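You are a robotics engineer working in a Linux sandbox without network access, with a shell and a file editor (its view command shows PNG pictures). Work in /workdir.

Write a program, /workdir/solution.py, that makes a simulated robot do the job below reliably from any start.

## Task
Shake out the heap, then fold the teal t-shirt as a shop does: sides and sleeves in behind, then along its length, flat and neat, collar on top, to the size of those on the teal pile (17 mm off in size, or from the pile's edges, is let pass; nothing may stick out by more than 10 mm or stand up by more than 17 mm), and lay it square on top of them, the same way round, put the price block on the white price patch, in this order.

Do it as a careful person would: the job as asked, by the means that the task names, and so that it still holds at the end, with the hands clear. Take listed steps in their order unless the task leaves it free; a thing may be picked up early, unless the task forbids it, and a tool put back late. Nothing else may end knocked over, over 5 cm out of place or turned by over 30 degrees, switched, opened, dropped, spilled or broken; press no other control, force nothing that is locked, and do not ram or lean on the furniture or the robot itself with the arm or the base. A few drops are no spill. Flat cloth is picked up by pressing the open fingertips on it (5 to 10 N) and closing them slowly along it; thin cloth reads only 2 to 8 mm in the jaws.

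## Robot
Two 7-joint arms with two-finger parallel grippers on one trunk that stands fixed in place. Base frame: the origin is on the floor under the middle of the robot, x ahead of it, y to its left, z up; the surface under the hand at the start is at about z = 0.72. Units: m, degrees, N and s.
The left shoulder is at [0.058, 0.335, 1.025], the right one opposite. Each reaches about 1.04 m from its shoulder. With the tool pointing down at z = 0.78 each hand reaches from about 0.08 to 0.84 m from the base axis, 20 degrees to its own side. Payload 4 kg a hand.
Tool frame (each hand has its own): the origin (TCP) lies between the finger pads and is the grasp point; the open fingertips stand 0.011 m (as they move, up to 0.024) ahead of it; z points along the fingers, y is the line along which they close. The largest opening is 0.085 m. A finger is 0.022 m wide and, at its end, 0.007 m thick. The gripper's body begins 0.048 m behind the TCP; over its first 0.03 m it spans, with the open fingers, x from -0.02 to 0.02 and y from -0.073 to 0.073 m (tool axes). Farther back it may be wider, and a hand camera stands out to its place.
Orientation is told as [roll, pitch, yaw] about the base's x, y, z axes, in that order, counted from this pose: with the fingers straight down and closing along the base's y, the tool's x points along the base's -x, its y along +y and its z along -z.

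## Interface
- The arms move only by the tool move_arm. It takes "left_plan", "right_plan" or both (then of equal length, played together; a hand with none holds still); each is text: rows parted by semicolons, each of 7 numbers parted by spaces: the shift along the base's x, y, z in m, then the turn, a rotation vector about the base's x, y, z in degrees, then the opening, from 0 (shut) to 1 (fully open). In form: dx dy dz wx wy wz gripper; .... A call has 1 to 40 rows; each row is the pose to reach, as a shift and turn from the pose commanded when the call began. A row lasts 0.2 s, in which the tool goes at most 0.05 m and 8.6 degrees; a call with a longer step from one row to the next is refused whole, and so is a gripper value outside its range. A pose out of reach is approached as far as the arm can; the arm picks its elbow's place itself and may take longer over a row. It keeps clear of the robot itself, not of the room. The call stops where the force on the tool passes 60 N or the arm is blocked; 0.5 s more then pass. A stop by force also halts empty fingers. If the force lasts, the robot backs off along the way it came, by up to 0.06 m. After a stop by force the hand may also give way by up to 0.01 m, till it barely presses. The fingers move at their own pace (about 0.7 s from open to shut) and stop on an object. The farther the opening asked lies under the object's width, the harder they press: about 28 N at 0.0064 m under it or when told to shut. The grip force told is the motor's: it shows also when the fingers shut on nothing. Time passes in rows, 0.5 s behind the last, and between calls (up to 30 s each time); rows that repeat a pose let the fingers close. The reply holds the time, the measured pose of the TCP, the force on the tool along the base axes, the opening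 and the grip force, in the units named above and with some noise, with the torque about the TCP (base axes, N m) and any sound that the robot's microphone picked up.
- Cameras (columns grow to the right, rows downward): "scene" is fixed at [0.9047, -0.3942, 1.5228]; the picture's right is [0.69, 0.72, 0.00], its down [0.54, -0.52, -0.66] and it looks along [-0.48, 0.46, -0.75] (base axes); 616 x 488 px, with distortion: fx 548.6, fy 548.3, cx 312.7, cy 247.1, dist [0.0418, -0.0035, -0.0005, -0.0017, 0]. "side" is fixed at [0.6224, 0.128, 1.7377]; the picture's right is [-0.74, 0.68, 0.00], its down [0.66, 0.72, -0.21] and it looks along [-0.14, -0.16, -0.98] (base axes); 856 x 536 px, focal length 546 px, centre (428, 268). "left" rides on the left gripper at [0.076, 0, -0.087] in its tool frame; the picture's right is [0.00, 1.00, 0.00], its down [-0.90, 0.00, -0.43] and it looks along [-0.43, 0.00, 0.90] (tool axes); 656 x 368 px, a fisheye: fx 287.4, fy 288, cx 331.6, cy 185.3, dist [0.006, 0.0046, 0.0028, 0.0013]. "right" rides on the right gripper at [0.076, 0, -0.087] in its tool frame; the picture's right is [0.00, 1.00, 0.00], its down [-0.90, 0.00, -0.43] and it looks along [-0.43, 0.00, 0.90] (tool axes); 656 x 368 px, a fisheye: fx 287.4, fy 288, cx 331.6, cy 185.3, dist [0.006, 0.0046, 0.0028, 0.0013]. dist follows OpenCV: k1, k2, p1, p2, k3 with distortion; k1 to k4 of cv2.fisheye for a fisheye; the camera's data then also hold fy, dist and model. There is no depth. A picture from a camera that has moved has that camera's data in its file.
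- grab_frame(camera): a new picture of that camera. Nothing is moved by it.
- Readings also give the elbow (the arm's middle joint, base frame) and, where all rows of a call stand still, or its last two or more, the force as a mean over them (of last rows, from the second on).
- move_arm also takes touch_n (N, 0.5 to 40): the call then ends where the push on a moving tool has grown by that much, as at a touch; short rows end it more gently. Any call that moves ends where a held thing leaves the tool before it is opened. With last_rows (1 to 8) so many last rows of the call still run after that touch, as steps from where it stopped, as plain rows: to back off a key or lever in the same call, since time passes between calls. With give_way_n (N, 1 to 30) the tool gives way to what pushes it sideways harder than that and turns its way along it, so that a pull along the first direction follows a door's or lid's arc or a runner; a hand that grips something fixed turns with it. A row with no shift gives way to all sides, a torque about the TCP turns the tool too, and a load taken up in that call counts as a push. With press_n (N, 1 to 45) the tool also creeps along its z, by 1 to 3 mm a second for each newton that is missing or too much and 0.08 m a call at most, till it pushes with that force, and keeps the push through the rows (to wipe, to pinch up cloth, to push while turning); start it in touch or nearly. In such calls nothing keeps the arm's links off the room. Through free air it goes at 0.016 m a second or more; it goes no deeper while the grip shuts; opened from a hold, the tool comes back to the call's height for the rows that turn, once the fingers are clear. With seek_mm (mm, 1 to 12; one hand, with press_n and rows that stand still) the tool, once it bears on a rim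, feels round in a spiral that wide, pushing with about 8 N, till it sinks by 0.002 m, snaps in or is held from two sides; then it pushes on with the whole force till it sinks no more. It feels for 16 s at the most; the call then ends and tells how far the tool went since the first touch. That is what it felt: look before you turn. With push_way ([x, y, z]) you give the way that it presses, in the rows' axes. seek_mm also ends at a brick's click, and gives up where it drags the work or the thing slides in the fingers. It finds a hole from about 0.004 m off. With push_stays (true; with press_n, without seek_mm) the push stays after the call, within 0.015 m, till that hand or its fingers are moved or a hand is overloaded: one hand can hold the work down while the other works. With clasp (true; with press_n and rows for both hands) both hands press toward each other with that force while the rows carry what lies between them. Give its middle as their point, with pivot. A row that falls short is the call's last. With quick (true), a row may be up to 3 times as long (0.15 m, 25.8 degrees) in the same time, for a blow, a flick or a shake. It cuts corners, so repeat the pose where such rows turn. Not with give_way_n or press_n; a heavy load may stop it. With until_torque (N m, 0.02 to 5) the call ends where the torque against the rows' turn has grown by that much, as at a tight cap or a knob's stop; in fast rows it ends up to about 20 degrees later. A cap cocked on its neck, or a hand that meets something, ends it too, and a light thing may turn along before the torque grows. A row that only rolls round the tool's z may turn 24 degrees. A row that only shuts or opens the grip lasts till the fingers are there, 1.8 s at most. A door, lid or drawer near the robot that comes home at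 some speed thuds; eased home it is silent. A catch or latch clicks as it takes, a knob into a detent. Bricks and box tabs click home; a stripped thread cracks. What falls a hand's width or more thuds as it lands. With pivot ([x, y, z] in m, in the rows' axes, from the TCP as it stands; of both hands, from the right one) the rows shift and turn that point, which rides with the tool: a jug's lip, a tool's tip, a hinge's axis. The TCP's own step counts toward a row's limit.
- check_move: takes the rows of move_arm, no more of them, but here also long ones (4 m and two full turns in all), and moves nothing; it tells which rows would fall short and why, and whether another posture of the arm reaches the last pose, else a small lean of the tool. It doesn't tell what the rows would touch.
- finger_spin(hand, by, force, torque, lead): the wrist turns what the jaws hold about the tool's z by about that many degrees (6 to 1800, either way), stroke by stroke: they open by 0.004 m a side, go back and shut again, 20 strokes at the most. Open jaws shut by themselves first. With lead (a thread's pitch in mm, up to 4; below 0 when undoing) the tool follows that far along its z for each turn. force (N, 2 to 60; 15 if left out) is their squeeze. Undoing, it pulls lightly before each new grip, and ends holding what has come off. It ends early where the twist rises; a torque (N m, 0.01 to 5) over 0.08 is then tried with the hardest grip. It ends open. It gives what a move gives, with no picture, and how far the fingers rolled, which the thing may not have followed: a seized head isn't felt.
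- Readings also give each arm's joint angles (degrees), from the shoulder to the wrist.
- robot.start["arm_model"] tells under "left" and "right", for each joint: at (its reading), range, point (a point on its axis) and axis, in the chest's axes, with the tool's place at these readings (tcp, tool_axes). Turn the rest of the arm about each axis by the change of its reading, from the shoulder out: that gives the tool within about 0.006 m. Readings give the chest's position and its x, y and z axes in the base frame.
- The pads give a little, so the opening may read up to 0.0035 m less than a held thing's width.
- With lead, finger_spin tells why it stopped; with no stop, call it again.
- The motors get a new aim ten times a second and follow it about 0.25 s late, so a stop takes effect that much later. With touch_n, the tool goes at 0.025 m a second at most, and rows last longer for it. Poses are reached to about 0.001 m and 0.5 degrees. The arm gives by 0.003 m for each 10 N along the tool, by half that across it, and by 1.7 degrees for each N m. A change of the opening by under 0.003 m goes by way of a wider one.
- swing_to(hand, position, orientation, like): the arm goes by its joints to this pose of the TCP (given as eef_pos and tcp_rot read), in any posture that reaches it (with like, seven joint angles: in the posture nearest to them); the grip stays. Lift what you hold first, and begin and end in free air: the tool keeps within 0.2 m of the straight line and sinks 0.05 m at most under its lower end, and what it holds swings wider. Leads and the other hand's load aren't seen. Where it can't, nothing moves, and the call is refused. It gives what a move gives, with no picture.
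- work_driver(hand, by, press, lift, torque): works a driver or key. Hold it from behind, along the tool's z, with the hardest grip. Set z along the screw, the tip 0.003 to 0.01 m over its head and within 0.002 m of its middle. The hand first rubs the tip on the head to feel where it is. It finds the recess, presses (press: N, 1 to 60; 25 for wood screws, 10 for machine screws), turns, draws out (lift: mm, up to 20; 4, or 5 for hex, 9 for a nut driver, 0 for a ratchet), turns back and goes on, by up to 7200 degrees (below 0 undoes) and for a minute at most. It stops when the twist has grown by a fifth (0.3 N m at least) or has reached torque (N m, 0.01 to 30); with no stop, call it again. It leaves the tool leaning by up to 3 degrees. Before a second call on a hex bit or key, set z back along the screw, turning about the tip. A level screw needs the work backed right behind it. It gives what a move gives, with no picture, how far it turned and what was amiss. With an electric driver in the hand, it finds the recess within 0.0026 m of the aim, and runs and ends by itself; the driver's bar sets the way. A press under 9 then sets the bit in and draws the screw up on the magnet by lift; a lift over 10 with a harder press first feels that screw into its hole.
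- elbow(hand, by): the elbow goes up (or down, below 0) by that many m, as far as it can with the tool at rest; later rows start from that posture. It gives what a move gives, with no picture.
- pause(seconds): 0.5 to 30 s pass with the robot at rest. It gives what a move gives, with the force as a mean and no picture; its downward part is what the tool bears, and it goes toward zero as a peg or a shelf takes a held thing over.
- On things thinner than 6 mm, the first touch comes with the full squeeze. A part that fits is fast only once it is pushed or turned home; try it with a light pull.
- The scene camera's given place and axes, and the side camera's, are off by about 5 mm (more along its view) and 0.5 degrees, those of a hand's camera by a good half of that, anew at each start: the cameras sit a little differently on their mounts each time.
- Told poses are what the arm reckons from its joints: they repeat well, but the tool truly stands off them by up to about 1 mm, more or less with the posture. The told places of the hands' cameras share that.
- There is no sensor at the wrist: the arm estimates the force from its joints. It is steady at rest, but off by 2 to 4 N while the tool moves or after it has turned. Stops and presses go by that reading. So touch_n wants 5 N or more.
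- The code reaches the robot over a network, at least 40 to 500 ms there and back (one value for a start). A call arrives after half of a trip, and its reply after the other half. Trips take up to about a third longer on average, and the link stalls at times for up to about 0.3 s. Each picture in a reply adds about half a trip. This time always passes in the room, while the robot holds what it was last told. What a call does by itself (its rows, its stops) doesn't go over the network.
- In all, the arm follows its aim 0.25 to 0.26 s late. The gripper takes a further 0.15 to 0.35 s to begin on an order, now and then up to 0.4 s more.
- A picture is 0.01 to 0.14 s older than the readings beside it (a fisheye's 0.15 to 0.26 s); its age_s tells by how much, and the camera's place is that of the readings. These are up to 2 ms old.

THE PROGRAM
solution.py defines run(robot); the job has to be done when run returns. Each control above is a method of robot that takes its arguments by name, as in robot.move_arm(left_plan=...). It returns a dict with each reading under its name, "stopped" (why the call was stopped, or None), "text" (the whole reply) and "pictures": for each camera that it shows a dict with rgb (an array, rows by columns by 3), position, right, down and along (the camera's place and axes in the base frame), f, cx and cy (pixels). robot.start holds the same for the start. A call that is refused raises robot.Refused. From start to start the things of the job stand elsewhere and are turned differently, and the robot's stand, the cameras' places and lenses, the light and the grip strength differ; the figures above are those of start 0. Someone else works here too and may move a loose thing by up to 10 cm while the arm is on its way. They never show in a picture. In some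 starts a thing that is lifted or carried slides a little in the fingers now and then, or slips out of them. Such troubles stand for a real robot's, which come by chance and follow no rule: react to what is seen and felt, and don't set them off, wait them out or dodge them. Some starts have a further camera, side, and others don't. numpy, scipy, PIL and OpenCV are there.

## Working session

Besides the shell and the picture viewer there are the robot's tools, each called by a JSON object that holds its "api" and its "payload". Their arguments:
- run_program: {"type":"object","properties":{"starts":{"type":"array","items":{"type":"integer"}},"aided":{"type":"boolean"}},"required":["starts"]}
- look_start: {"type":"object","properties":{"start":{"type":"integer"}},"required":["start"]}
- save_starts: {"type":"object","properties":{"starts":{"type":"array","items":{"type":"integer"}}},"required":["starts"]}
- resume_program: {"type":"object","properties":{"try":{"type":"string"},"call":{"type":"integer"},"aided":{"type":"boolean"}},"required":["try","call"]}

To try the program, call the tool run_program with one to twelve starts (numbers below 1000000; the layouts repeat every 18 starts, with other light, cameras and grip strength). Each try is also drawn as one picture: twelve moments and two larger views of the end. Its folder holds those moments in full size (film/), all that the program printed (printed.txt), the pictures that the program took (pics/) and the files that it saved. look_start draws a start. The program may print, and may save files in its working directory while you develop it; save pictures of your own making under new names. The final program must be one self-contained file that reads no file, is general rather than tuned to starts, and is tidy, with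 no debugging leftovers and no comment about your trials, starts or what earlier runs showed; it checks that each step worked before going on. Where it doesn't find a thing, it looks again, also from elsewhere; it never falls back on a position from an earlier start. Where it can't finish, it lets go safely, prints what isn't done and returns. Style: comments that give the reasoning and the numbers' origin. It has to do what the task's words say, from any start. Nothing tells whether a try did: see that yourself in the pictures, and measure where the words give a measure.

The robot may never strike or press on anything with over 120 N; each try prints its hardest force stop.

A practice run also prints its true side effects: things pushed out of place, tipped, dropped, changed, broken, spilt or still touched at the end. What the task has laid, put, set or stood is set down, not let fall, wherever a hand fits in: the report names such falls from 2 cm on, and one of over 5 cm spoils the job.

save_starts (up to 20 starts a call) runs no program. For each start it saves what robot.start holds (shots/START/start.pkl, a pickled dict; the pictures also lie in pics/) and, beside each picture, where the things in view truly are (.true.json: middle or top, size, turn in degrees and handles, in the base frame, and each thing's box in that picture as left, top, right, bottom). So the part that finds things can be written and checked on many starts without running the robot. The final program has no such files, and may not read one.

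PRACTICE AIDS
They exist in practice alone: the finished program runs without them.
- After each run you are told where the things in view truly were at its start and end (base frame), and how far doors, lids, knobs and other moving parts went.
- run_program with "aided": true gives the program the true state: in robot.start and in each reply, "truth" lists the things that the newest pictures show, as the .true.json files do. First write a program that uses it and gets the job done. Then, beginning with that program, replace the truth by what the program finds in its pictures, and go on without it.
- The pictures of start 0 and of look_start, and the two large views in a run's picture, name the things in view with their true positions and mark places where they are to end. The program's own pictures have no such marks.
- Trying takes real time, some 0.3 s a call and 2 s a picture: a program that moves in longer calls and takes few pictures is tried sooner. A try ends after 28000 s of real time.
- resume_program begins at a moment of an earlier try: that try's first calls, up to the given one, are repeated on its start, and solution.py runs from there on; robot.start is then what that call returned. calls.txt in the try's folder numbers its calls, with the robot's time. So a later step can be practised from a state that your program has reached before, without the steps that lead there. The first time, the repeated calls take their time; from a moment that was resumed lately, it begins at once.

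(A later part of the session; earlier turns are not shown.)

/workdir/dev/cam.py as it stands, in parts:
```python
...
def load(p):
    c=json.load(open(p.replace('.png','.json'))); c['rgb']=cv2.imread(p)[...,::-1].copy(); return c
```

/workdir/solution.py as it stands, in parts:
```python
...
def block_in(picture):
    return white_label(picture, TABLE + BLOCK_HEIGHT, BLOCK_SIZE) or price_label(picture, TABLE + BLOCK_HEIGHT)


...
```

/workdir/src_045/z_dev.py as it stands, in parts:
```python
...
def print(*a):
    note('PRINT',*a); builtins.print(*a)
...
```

View /workdir/pics/m046.png

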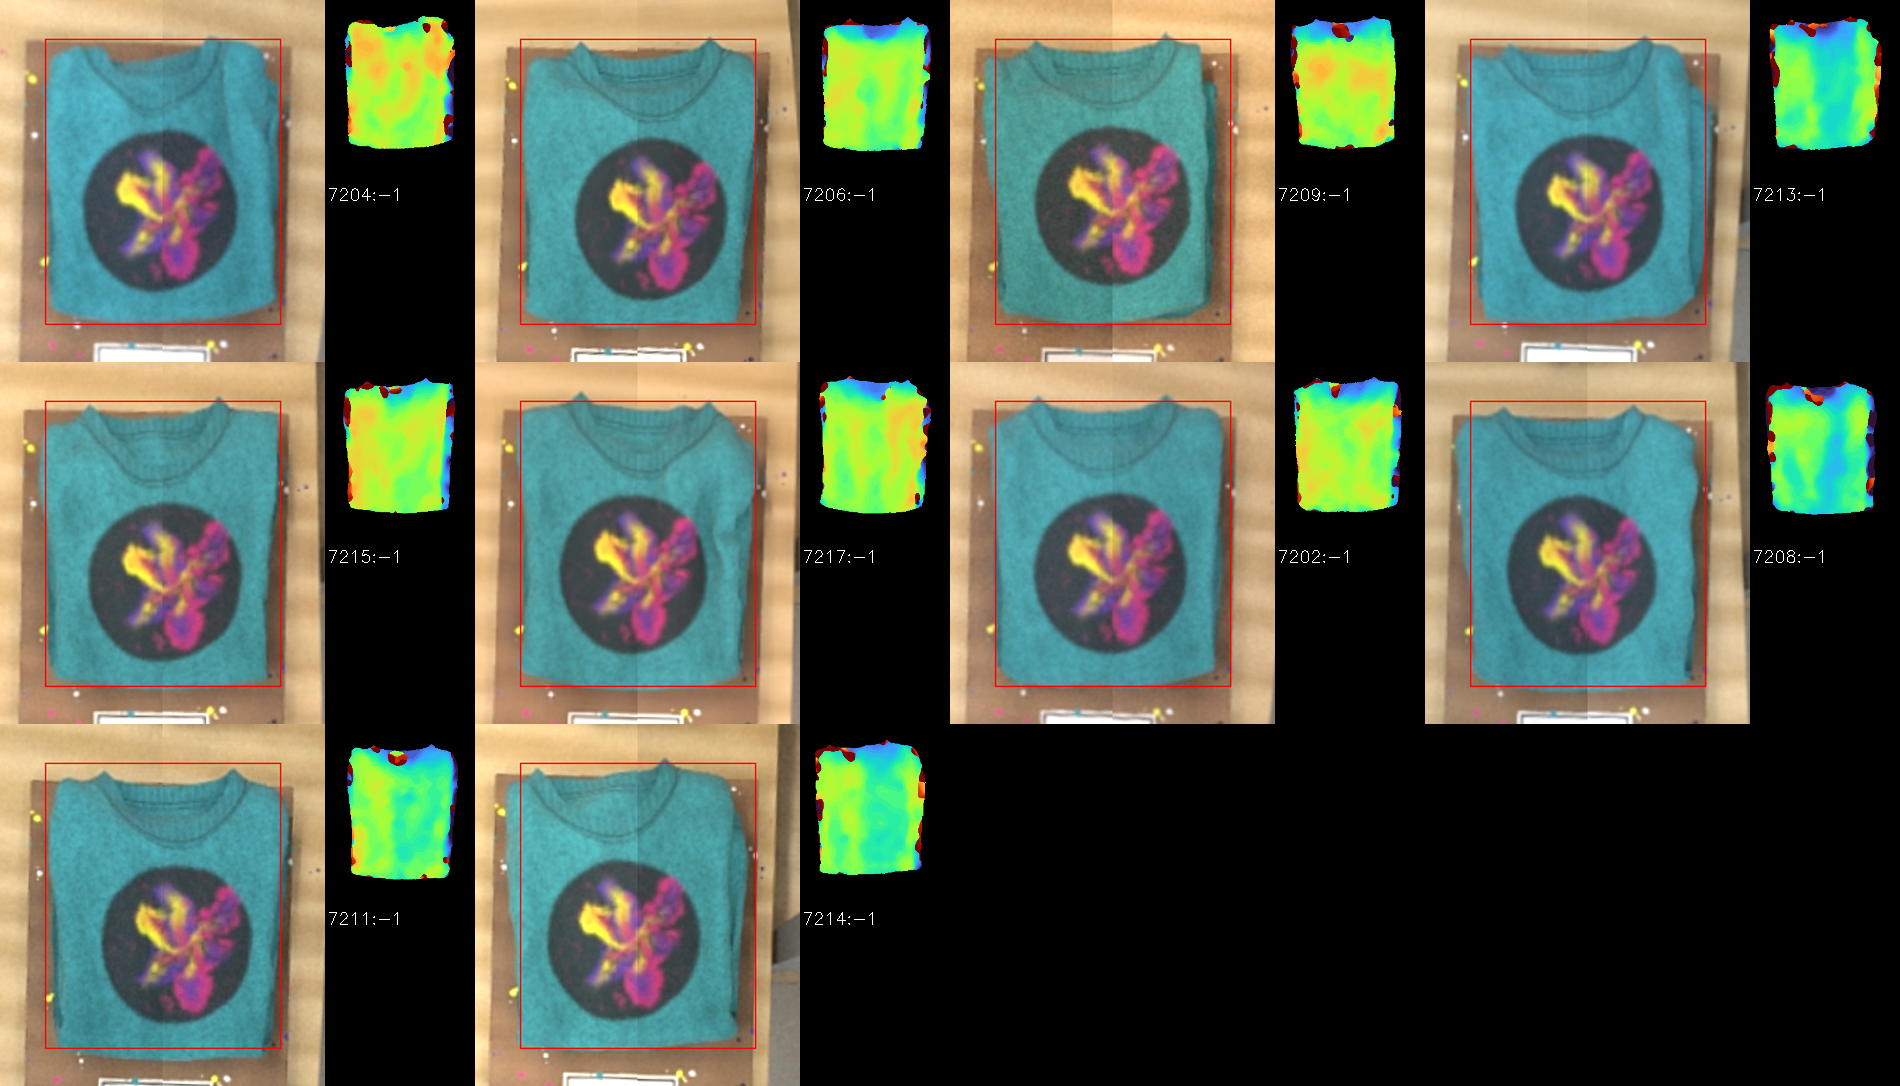

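View /workdir/pics/m046b.png

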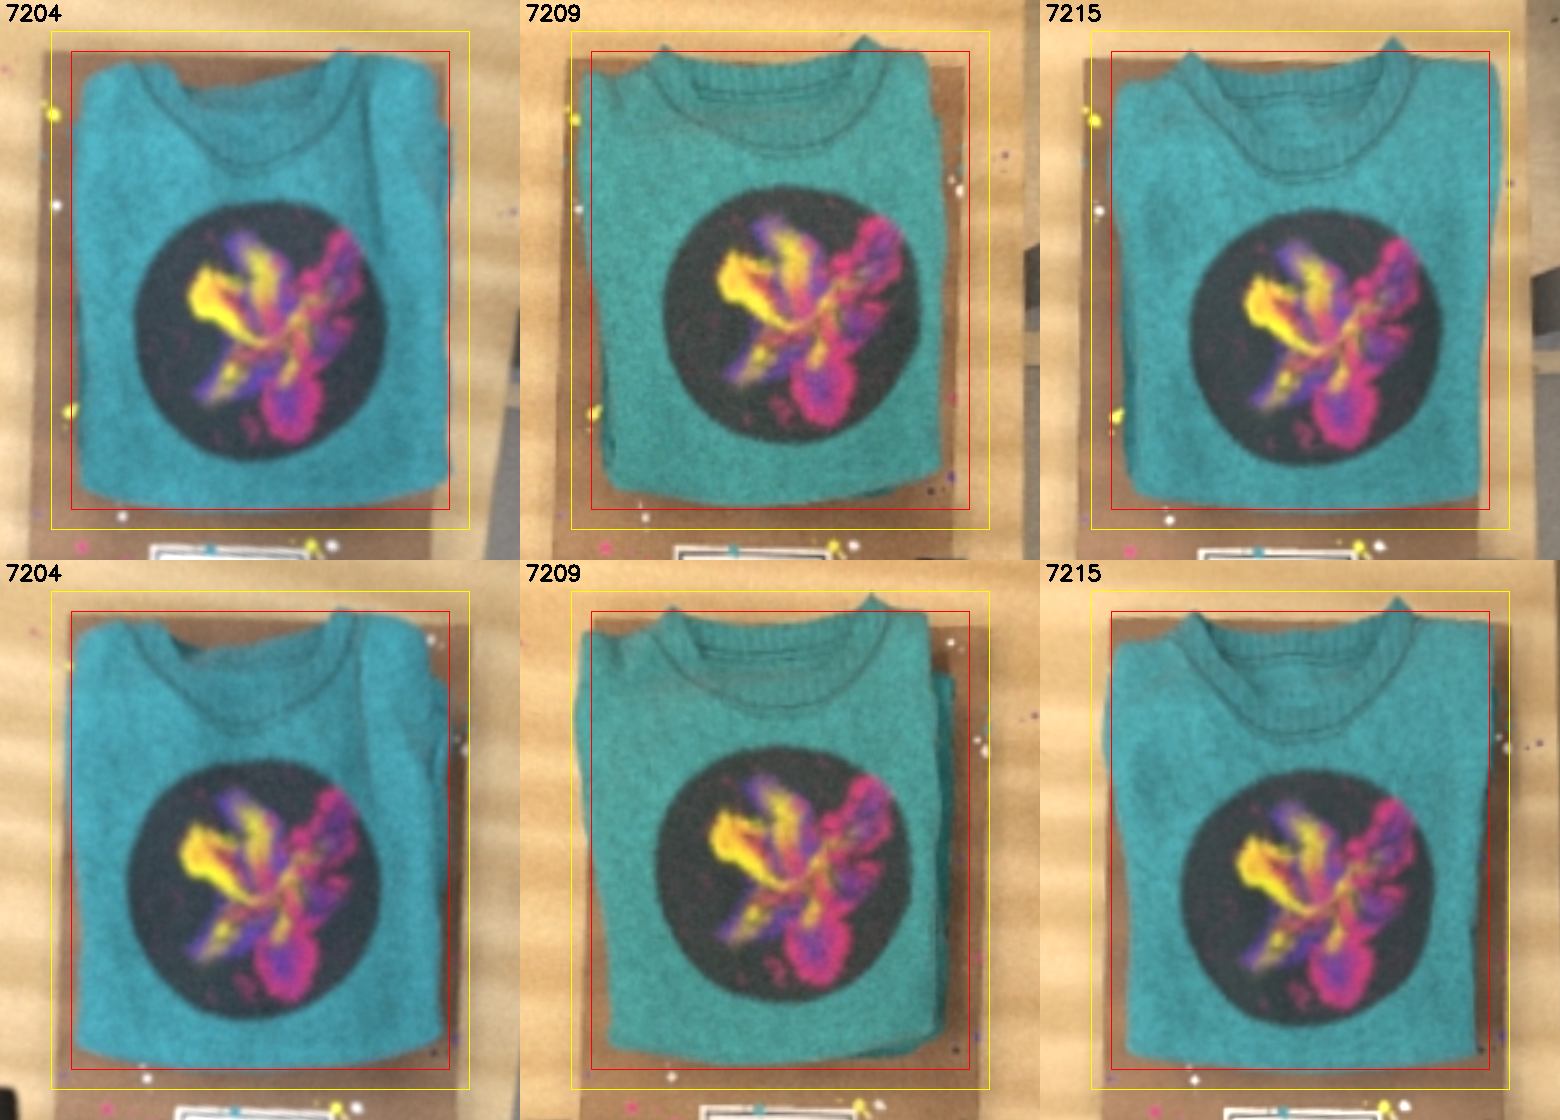

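```bash
cd /workdir && cat > dev/blk.py <<'EOF'
import sys,glob; sys.path.insert(0,'/workdir/dev'); sys.path.insert(0,'/workdir')
from cam import load
import solution as S, numpy as np, cv2
for s in (7211,7213,7214):
    F=sorted(glob.glob('runs/046_start%d/pics/*.png'%s),key=lambda s:int(s.split('/')[-1].split('_')[0]))[-10:]
    print(s)
    for f in F:
        p=load(f); b=S.block_in(p); print('  ',f.split('/')[-1],np.round(p['position'],2),(b.origin.round(3),round(b.angle)) if b else None)
    print('  ',' '.join(l.split()[1]+l.split()[3][0] for l in open('runs/046_start%d/calls.txt'%s).read().strip().split('\n')[-44:]))
a=[cv2.imread('runs/046_start%d/film.png'%s)[:600] for s in (7215,7217)]
cv2.imwrite('pics/f046.png',np.vstack(a))
for s in (7215,7217):
    F=sorted(glob.glob('runs/046_start%d/pics/*_left.png'%s),key=lambda s:int(s.split('/')[-1].split('_')[0]))
    o=[]
    for f in F:
        im=cv2.resize(cv2.imread(f)[:300,150:500],(210,180)); cv2.putText(im,'%d:'%s+f.split('/')[-1][:3],(2,14),0,0.5,(0,0,255),1); o.append(im)
    o+=[o[0]*0]*(-len(o)%9); a=np.vstack([np.hstack(o[i:i+9]) for i in range(0,len(o),9)]); cv2.imwrite('pics/l%d.png'%s,a)
cv2.imwrite('pics/l046.png',np.vstack([cv2.imread('pics/l%d.png'%s) for s in (7215,7217)]))
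print(' '.join(l.split()[1]+l.split()[3][0] for l in open('runs/046_start7217/calls.txt').read().strip().split('\n')[:160] if len(l.split())>3))
EOF
python3 dev/blk.py; rm -rf __pycache__
```

```text
7211
   142_right.png [ 0.7  -0.28  1.15] (array([0.577, 0.362]), 81)
   146_left.png [0.61 0.25 1.22] (array([0.581, 0.373]), 80)
   149_left.png [0.57 0.34 1.04] (array([0.581, 0.371]), 80)
   159_right.png [0.57 0.03 1.04] (array([0.576, 0.028]), -90)
   162_right.png [ 0.6  -0.23  1.1 ] (array([0.576, 0.024]), -90)
   171_right.png [ 0.58 -0.24  1.04] (array([ 0.573, -0.078]), -87)
   174_right.png [ 0.56 -0.08  1.04] (array([ 0.573, -0.076]), -87)
   177_right.png [ 0.6  -0.23  1.1 ] (array([ 0.573, -0.077]), -88)
   187_right.png [ 0.58 -0.24  1.04] (array([ 0.588, -0.248]), -86)
   190_right.png [ 0.6  -0.23  1.1 ] (array([ 0.587, -0.248]), -88)
   300.0p 300.2g 303.0m 304.2p 304.5g 309.9m 311.6m 313.0m 316.3m 317.7m 319.6m 322.7m 323.9p 324.1g 326.4m 327.6p 327.8g 331.2m 332.8m 334.7m 337.8m 340.3m 342.1m 343.3p 343.5g 345.6m 346.8p 347.0g 349.2m 350.4p 350.6g 353.1m 354.8m 356.8m 359.9m 362.2m 364.2m 365.8m 367.0p 367.3g 369.0m 370.2p 370.4g 372.3m
7213
   155_right.png [ 0.7  -0.29  1.15] (array([0.544, 0.339]), -67)
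   159_left.png [0.61 0.25 1.23] (array([0.54 , 0.353]), -67)
   162_left.png [0.53 0.34 1.04] (array([0.541, 0.351]), -68)
   172_right.png [0.57 0.03 1.04] (array([0.582, 0.028]), -90)
   175_right.png [ 0.6  -0.24  1.1 ] (array([0.581, 0.023]), -90)
   183_right.png [ 0.58 -0.25  1.04] (array([0.551, 0.085]), -77)
   186_right.png [0.54 0.08 1.04] (array([0.553, 0.091]), -77)
   189_right.png [ 0.6  -0.24  1.1 ] (array([0.551, 0.086]), -79)
   199_right.png [ 0.58 -0.25  1.04] (array([ 0.587, -0.256]), -90)
   202_right.png [ 0.6  -0.24  1.1 ] (array([ 0.587, -0.255]), -90)
   306.6m 307.7p 307.8g 309.7m 310.7p 310.8g 314.8m 316.4m 318.1m 321.8m 323.8m 325.8m 328.8m 329.9p 330.0g 332.9m 334.0p 334.1g 337.4m 339.1m 341.1m 343.5m 345.9m 346.9p 347.1g 350.3m 351.4p 351.4g 354.4m 355.5p 355.6g 359.3m 361.6m 362.9m 366.9m 369.1m 371.9m 372.9m 374.0p 374.1g 375.4m 376.5p 376.6g 378.1m
7214
   148_right.png [ 0.71 -0.19  1.15] (array([0.531, 0.345]), -81)
   151_right.png [ 0.71 -0.29  1.16] (array([0.53 , 0.344]), -81)
   154_left.png [0.61 0.25 1.23] (array([0.53 , 0.346]), -81)
   158_left.png [0.52 0.34 1.04] (array([0.531, 0.345]), -81)
   165_right.png [0.57 0.03 1.04] (array([0.515, 0.292]), -80)
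   169_left.png [0.51 0.29 1.04] (array([0.516, 0.29 ]), -80)
   179_right.png [0.57 0.03 1.04] (array([0.581, 0.034]), -90)
   182_right.png [ 0.61 -0.24  1.1 ] (array([0.58 , 0.032]), -90)
   192_right.png [ 0.59 -0.25  1.04] (array([ 0.598, -0.246]), -88)
   195_right.png [ 0.61 -0.24  1.1 ] (array([ 0.598, -0.246]), -90)
   334.1m 335.4p 335.7g 339.2m 340.5p 340.8g 342.9m 344.1p 344.4g 348.1m 349.9m 351.4m 353.8m 357.0m 358.3p 358.6g 361.3m 362.5p 362.8g 366.5m 368.3m 370.4m 373.3m 375.5m 377.7m 381.6m 382.9p 383.1g 386.2m 387.5p 387.8g 392.0m 393.8m 395.3m 399.1m 401.5m 403.6m 405.3m 406.6p 406.9g 409.3m 410.6p 410.8g 412.6m
7.7s 16.3s 17.4m 18.5p 18.6g 20.2m 21.3p 21.4g 22.6m 23.7p 23.8g 26.8m 29.7m 31.6m 34.0m 35.1p 35.2g 39.1m 42.5m 44.0m 48.0m 48.8m 49.8p 49.9g 52.3m 53.4p 53.5g 55.5m 56.5p 56.6g 61.5m 64.6m 67.1m 71.7m 74.0m 76.4m 77.5p 77.5g 82.1m 90.0m 92.1m 97.0m 97.8m 98.9p 99.0g 100.2m 101.3p 101.4g 102.4m 103.5p 103.6g 111.1m 112.6m 114.0m 115.0p 115.1g 116.4m 117.5p 117.5g 118.8m 119.9p 120.0g 127.4m 130.6m 133.1m 137.1m 139.4m 141.6m 142.7p 142.8g 155.9m 158.8m 160.8s 162.9s 164.0m 166.6m 170.2m 172.7m 175.8m 176.9p 177.0g 180.6m 183.8m 185.3m 189.0m 189.8m 190.8p 190.9g 192.2m 193.2p 193.3g 194.8m 195.9p 195.9g 201.2m 204.0m 206.1m 209.9m 212.2m 214.9m 216.0p 216.1g 220.9m 229.3m 230.8m 234.9m 235.7m 236.8p 236.9g 238.3m 239.4p 239.6g 240.9m 242.0p 242.1g 245.7m 249.3m 252.0m 255.9m 258.2m 260.6m 261.6p 261.7g 265.9m 270.0m 271.5m 275.1m 275.9m 276.9p 277.0g 278.5m 279.5p 279.6g 281.6m 282.7p 282.8g 287.7m 290.7m 293.4m 297.2m 299.4m 302.3m 303.4p 303.5g 315.2m 318.2m 320.9m 327.1m 329.1m 331.8m 332.9p 332.9g 335.7m 344.7m 346.7m 349.3m 353.6m 355.9m 356.9p 357.0g
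```

View /workdir/pics/f046.png

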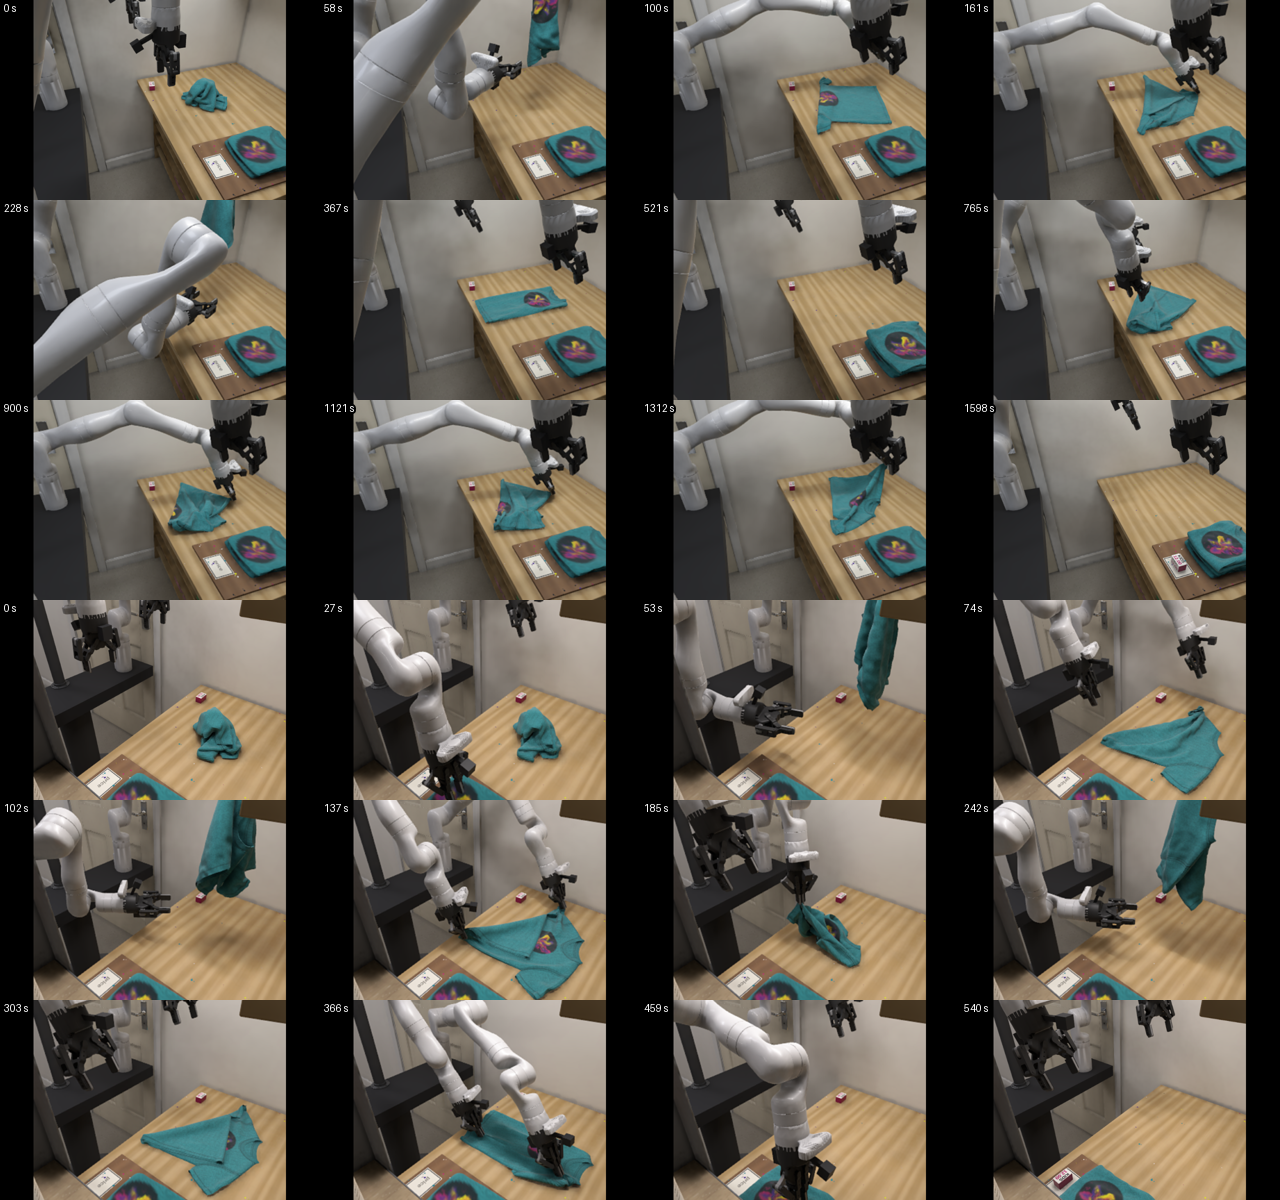

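View /workdir/pics/l046.png

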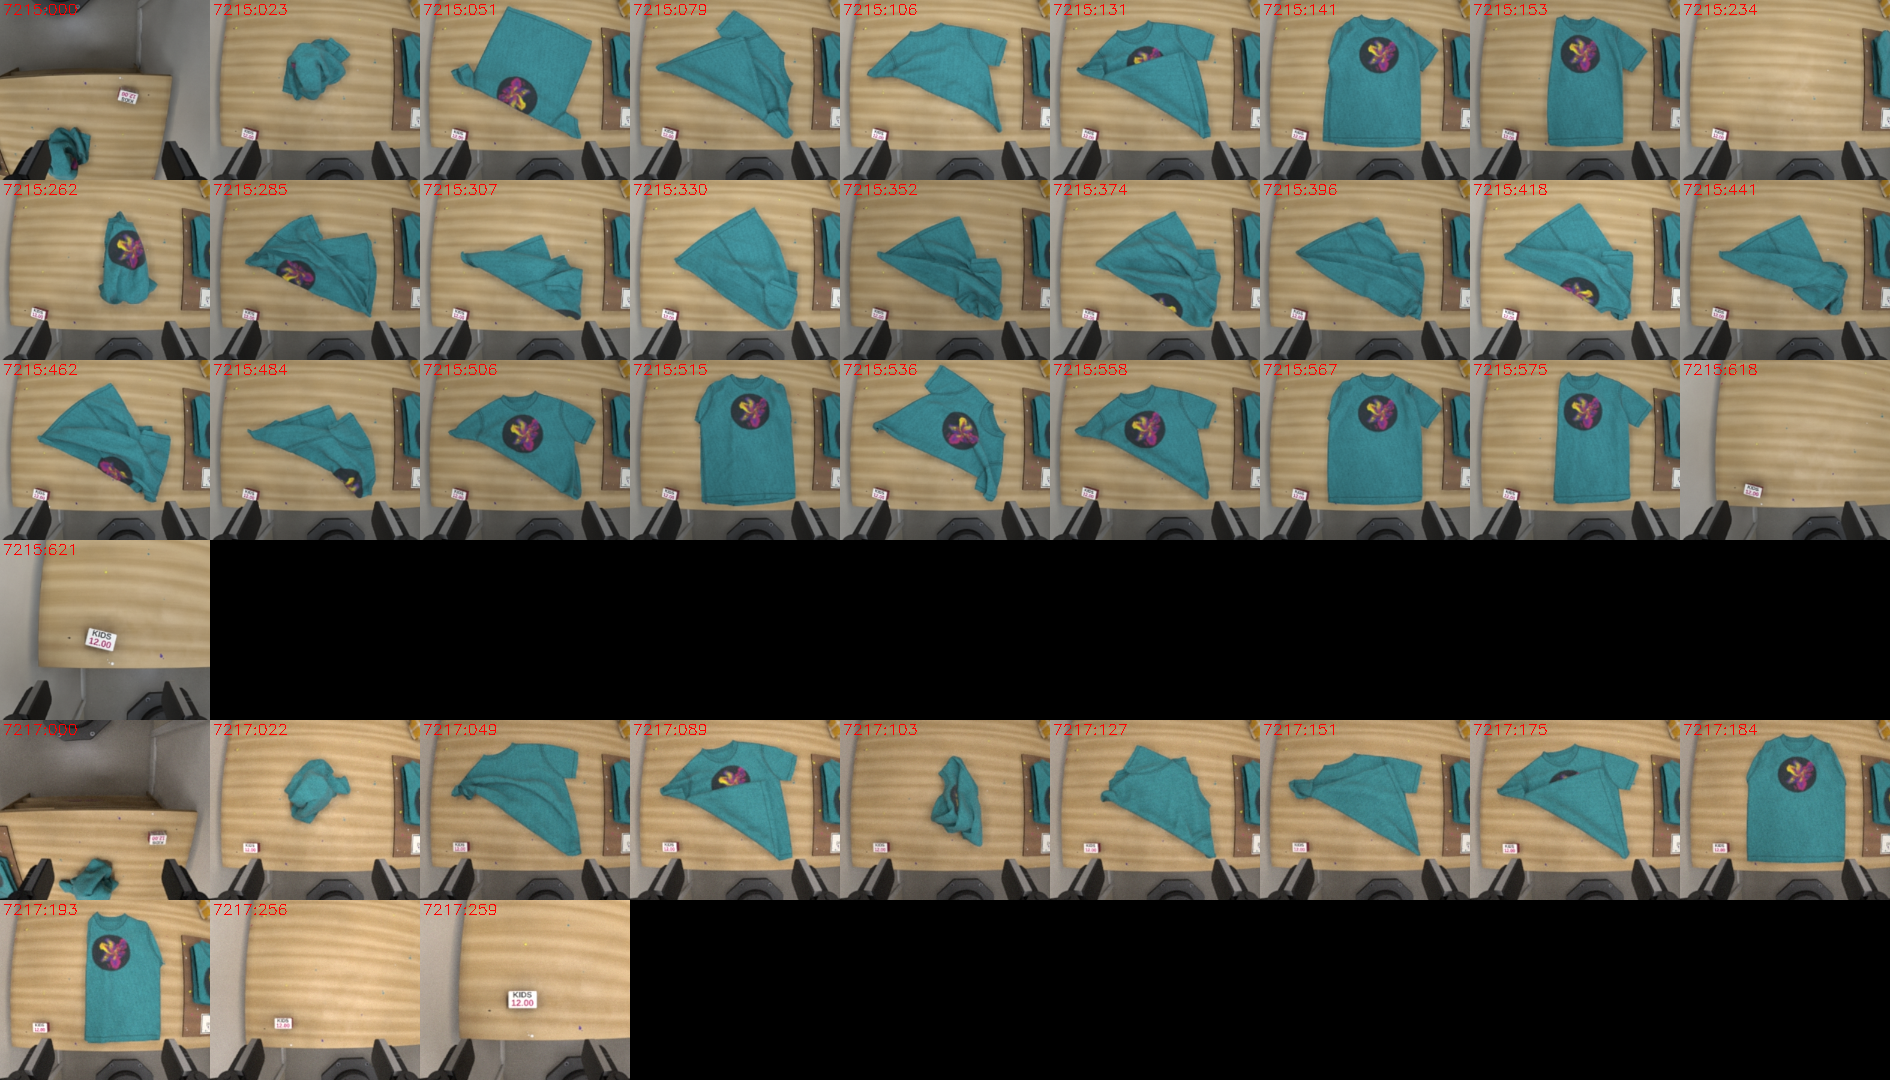

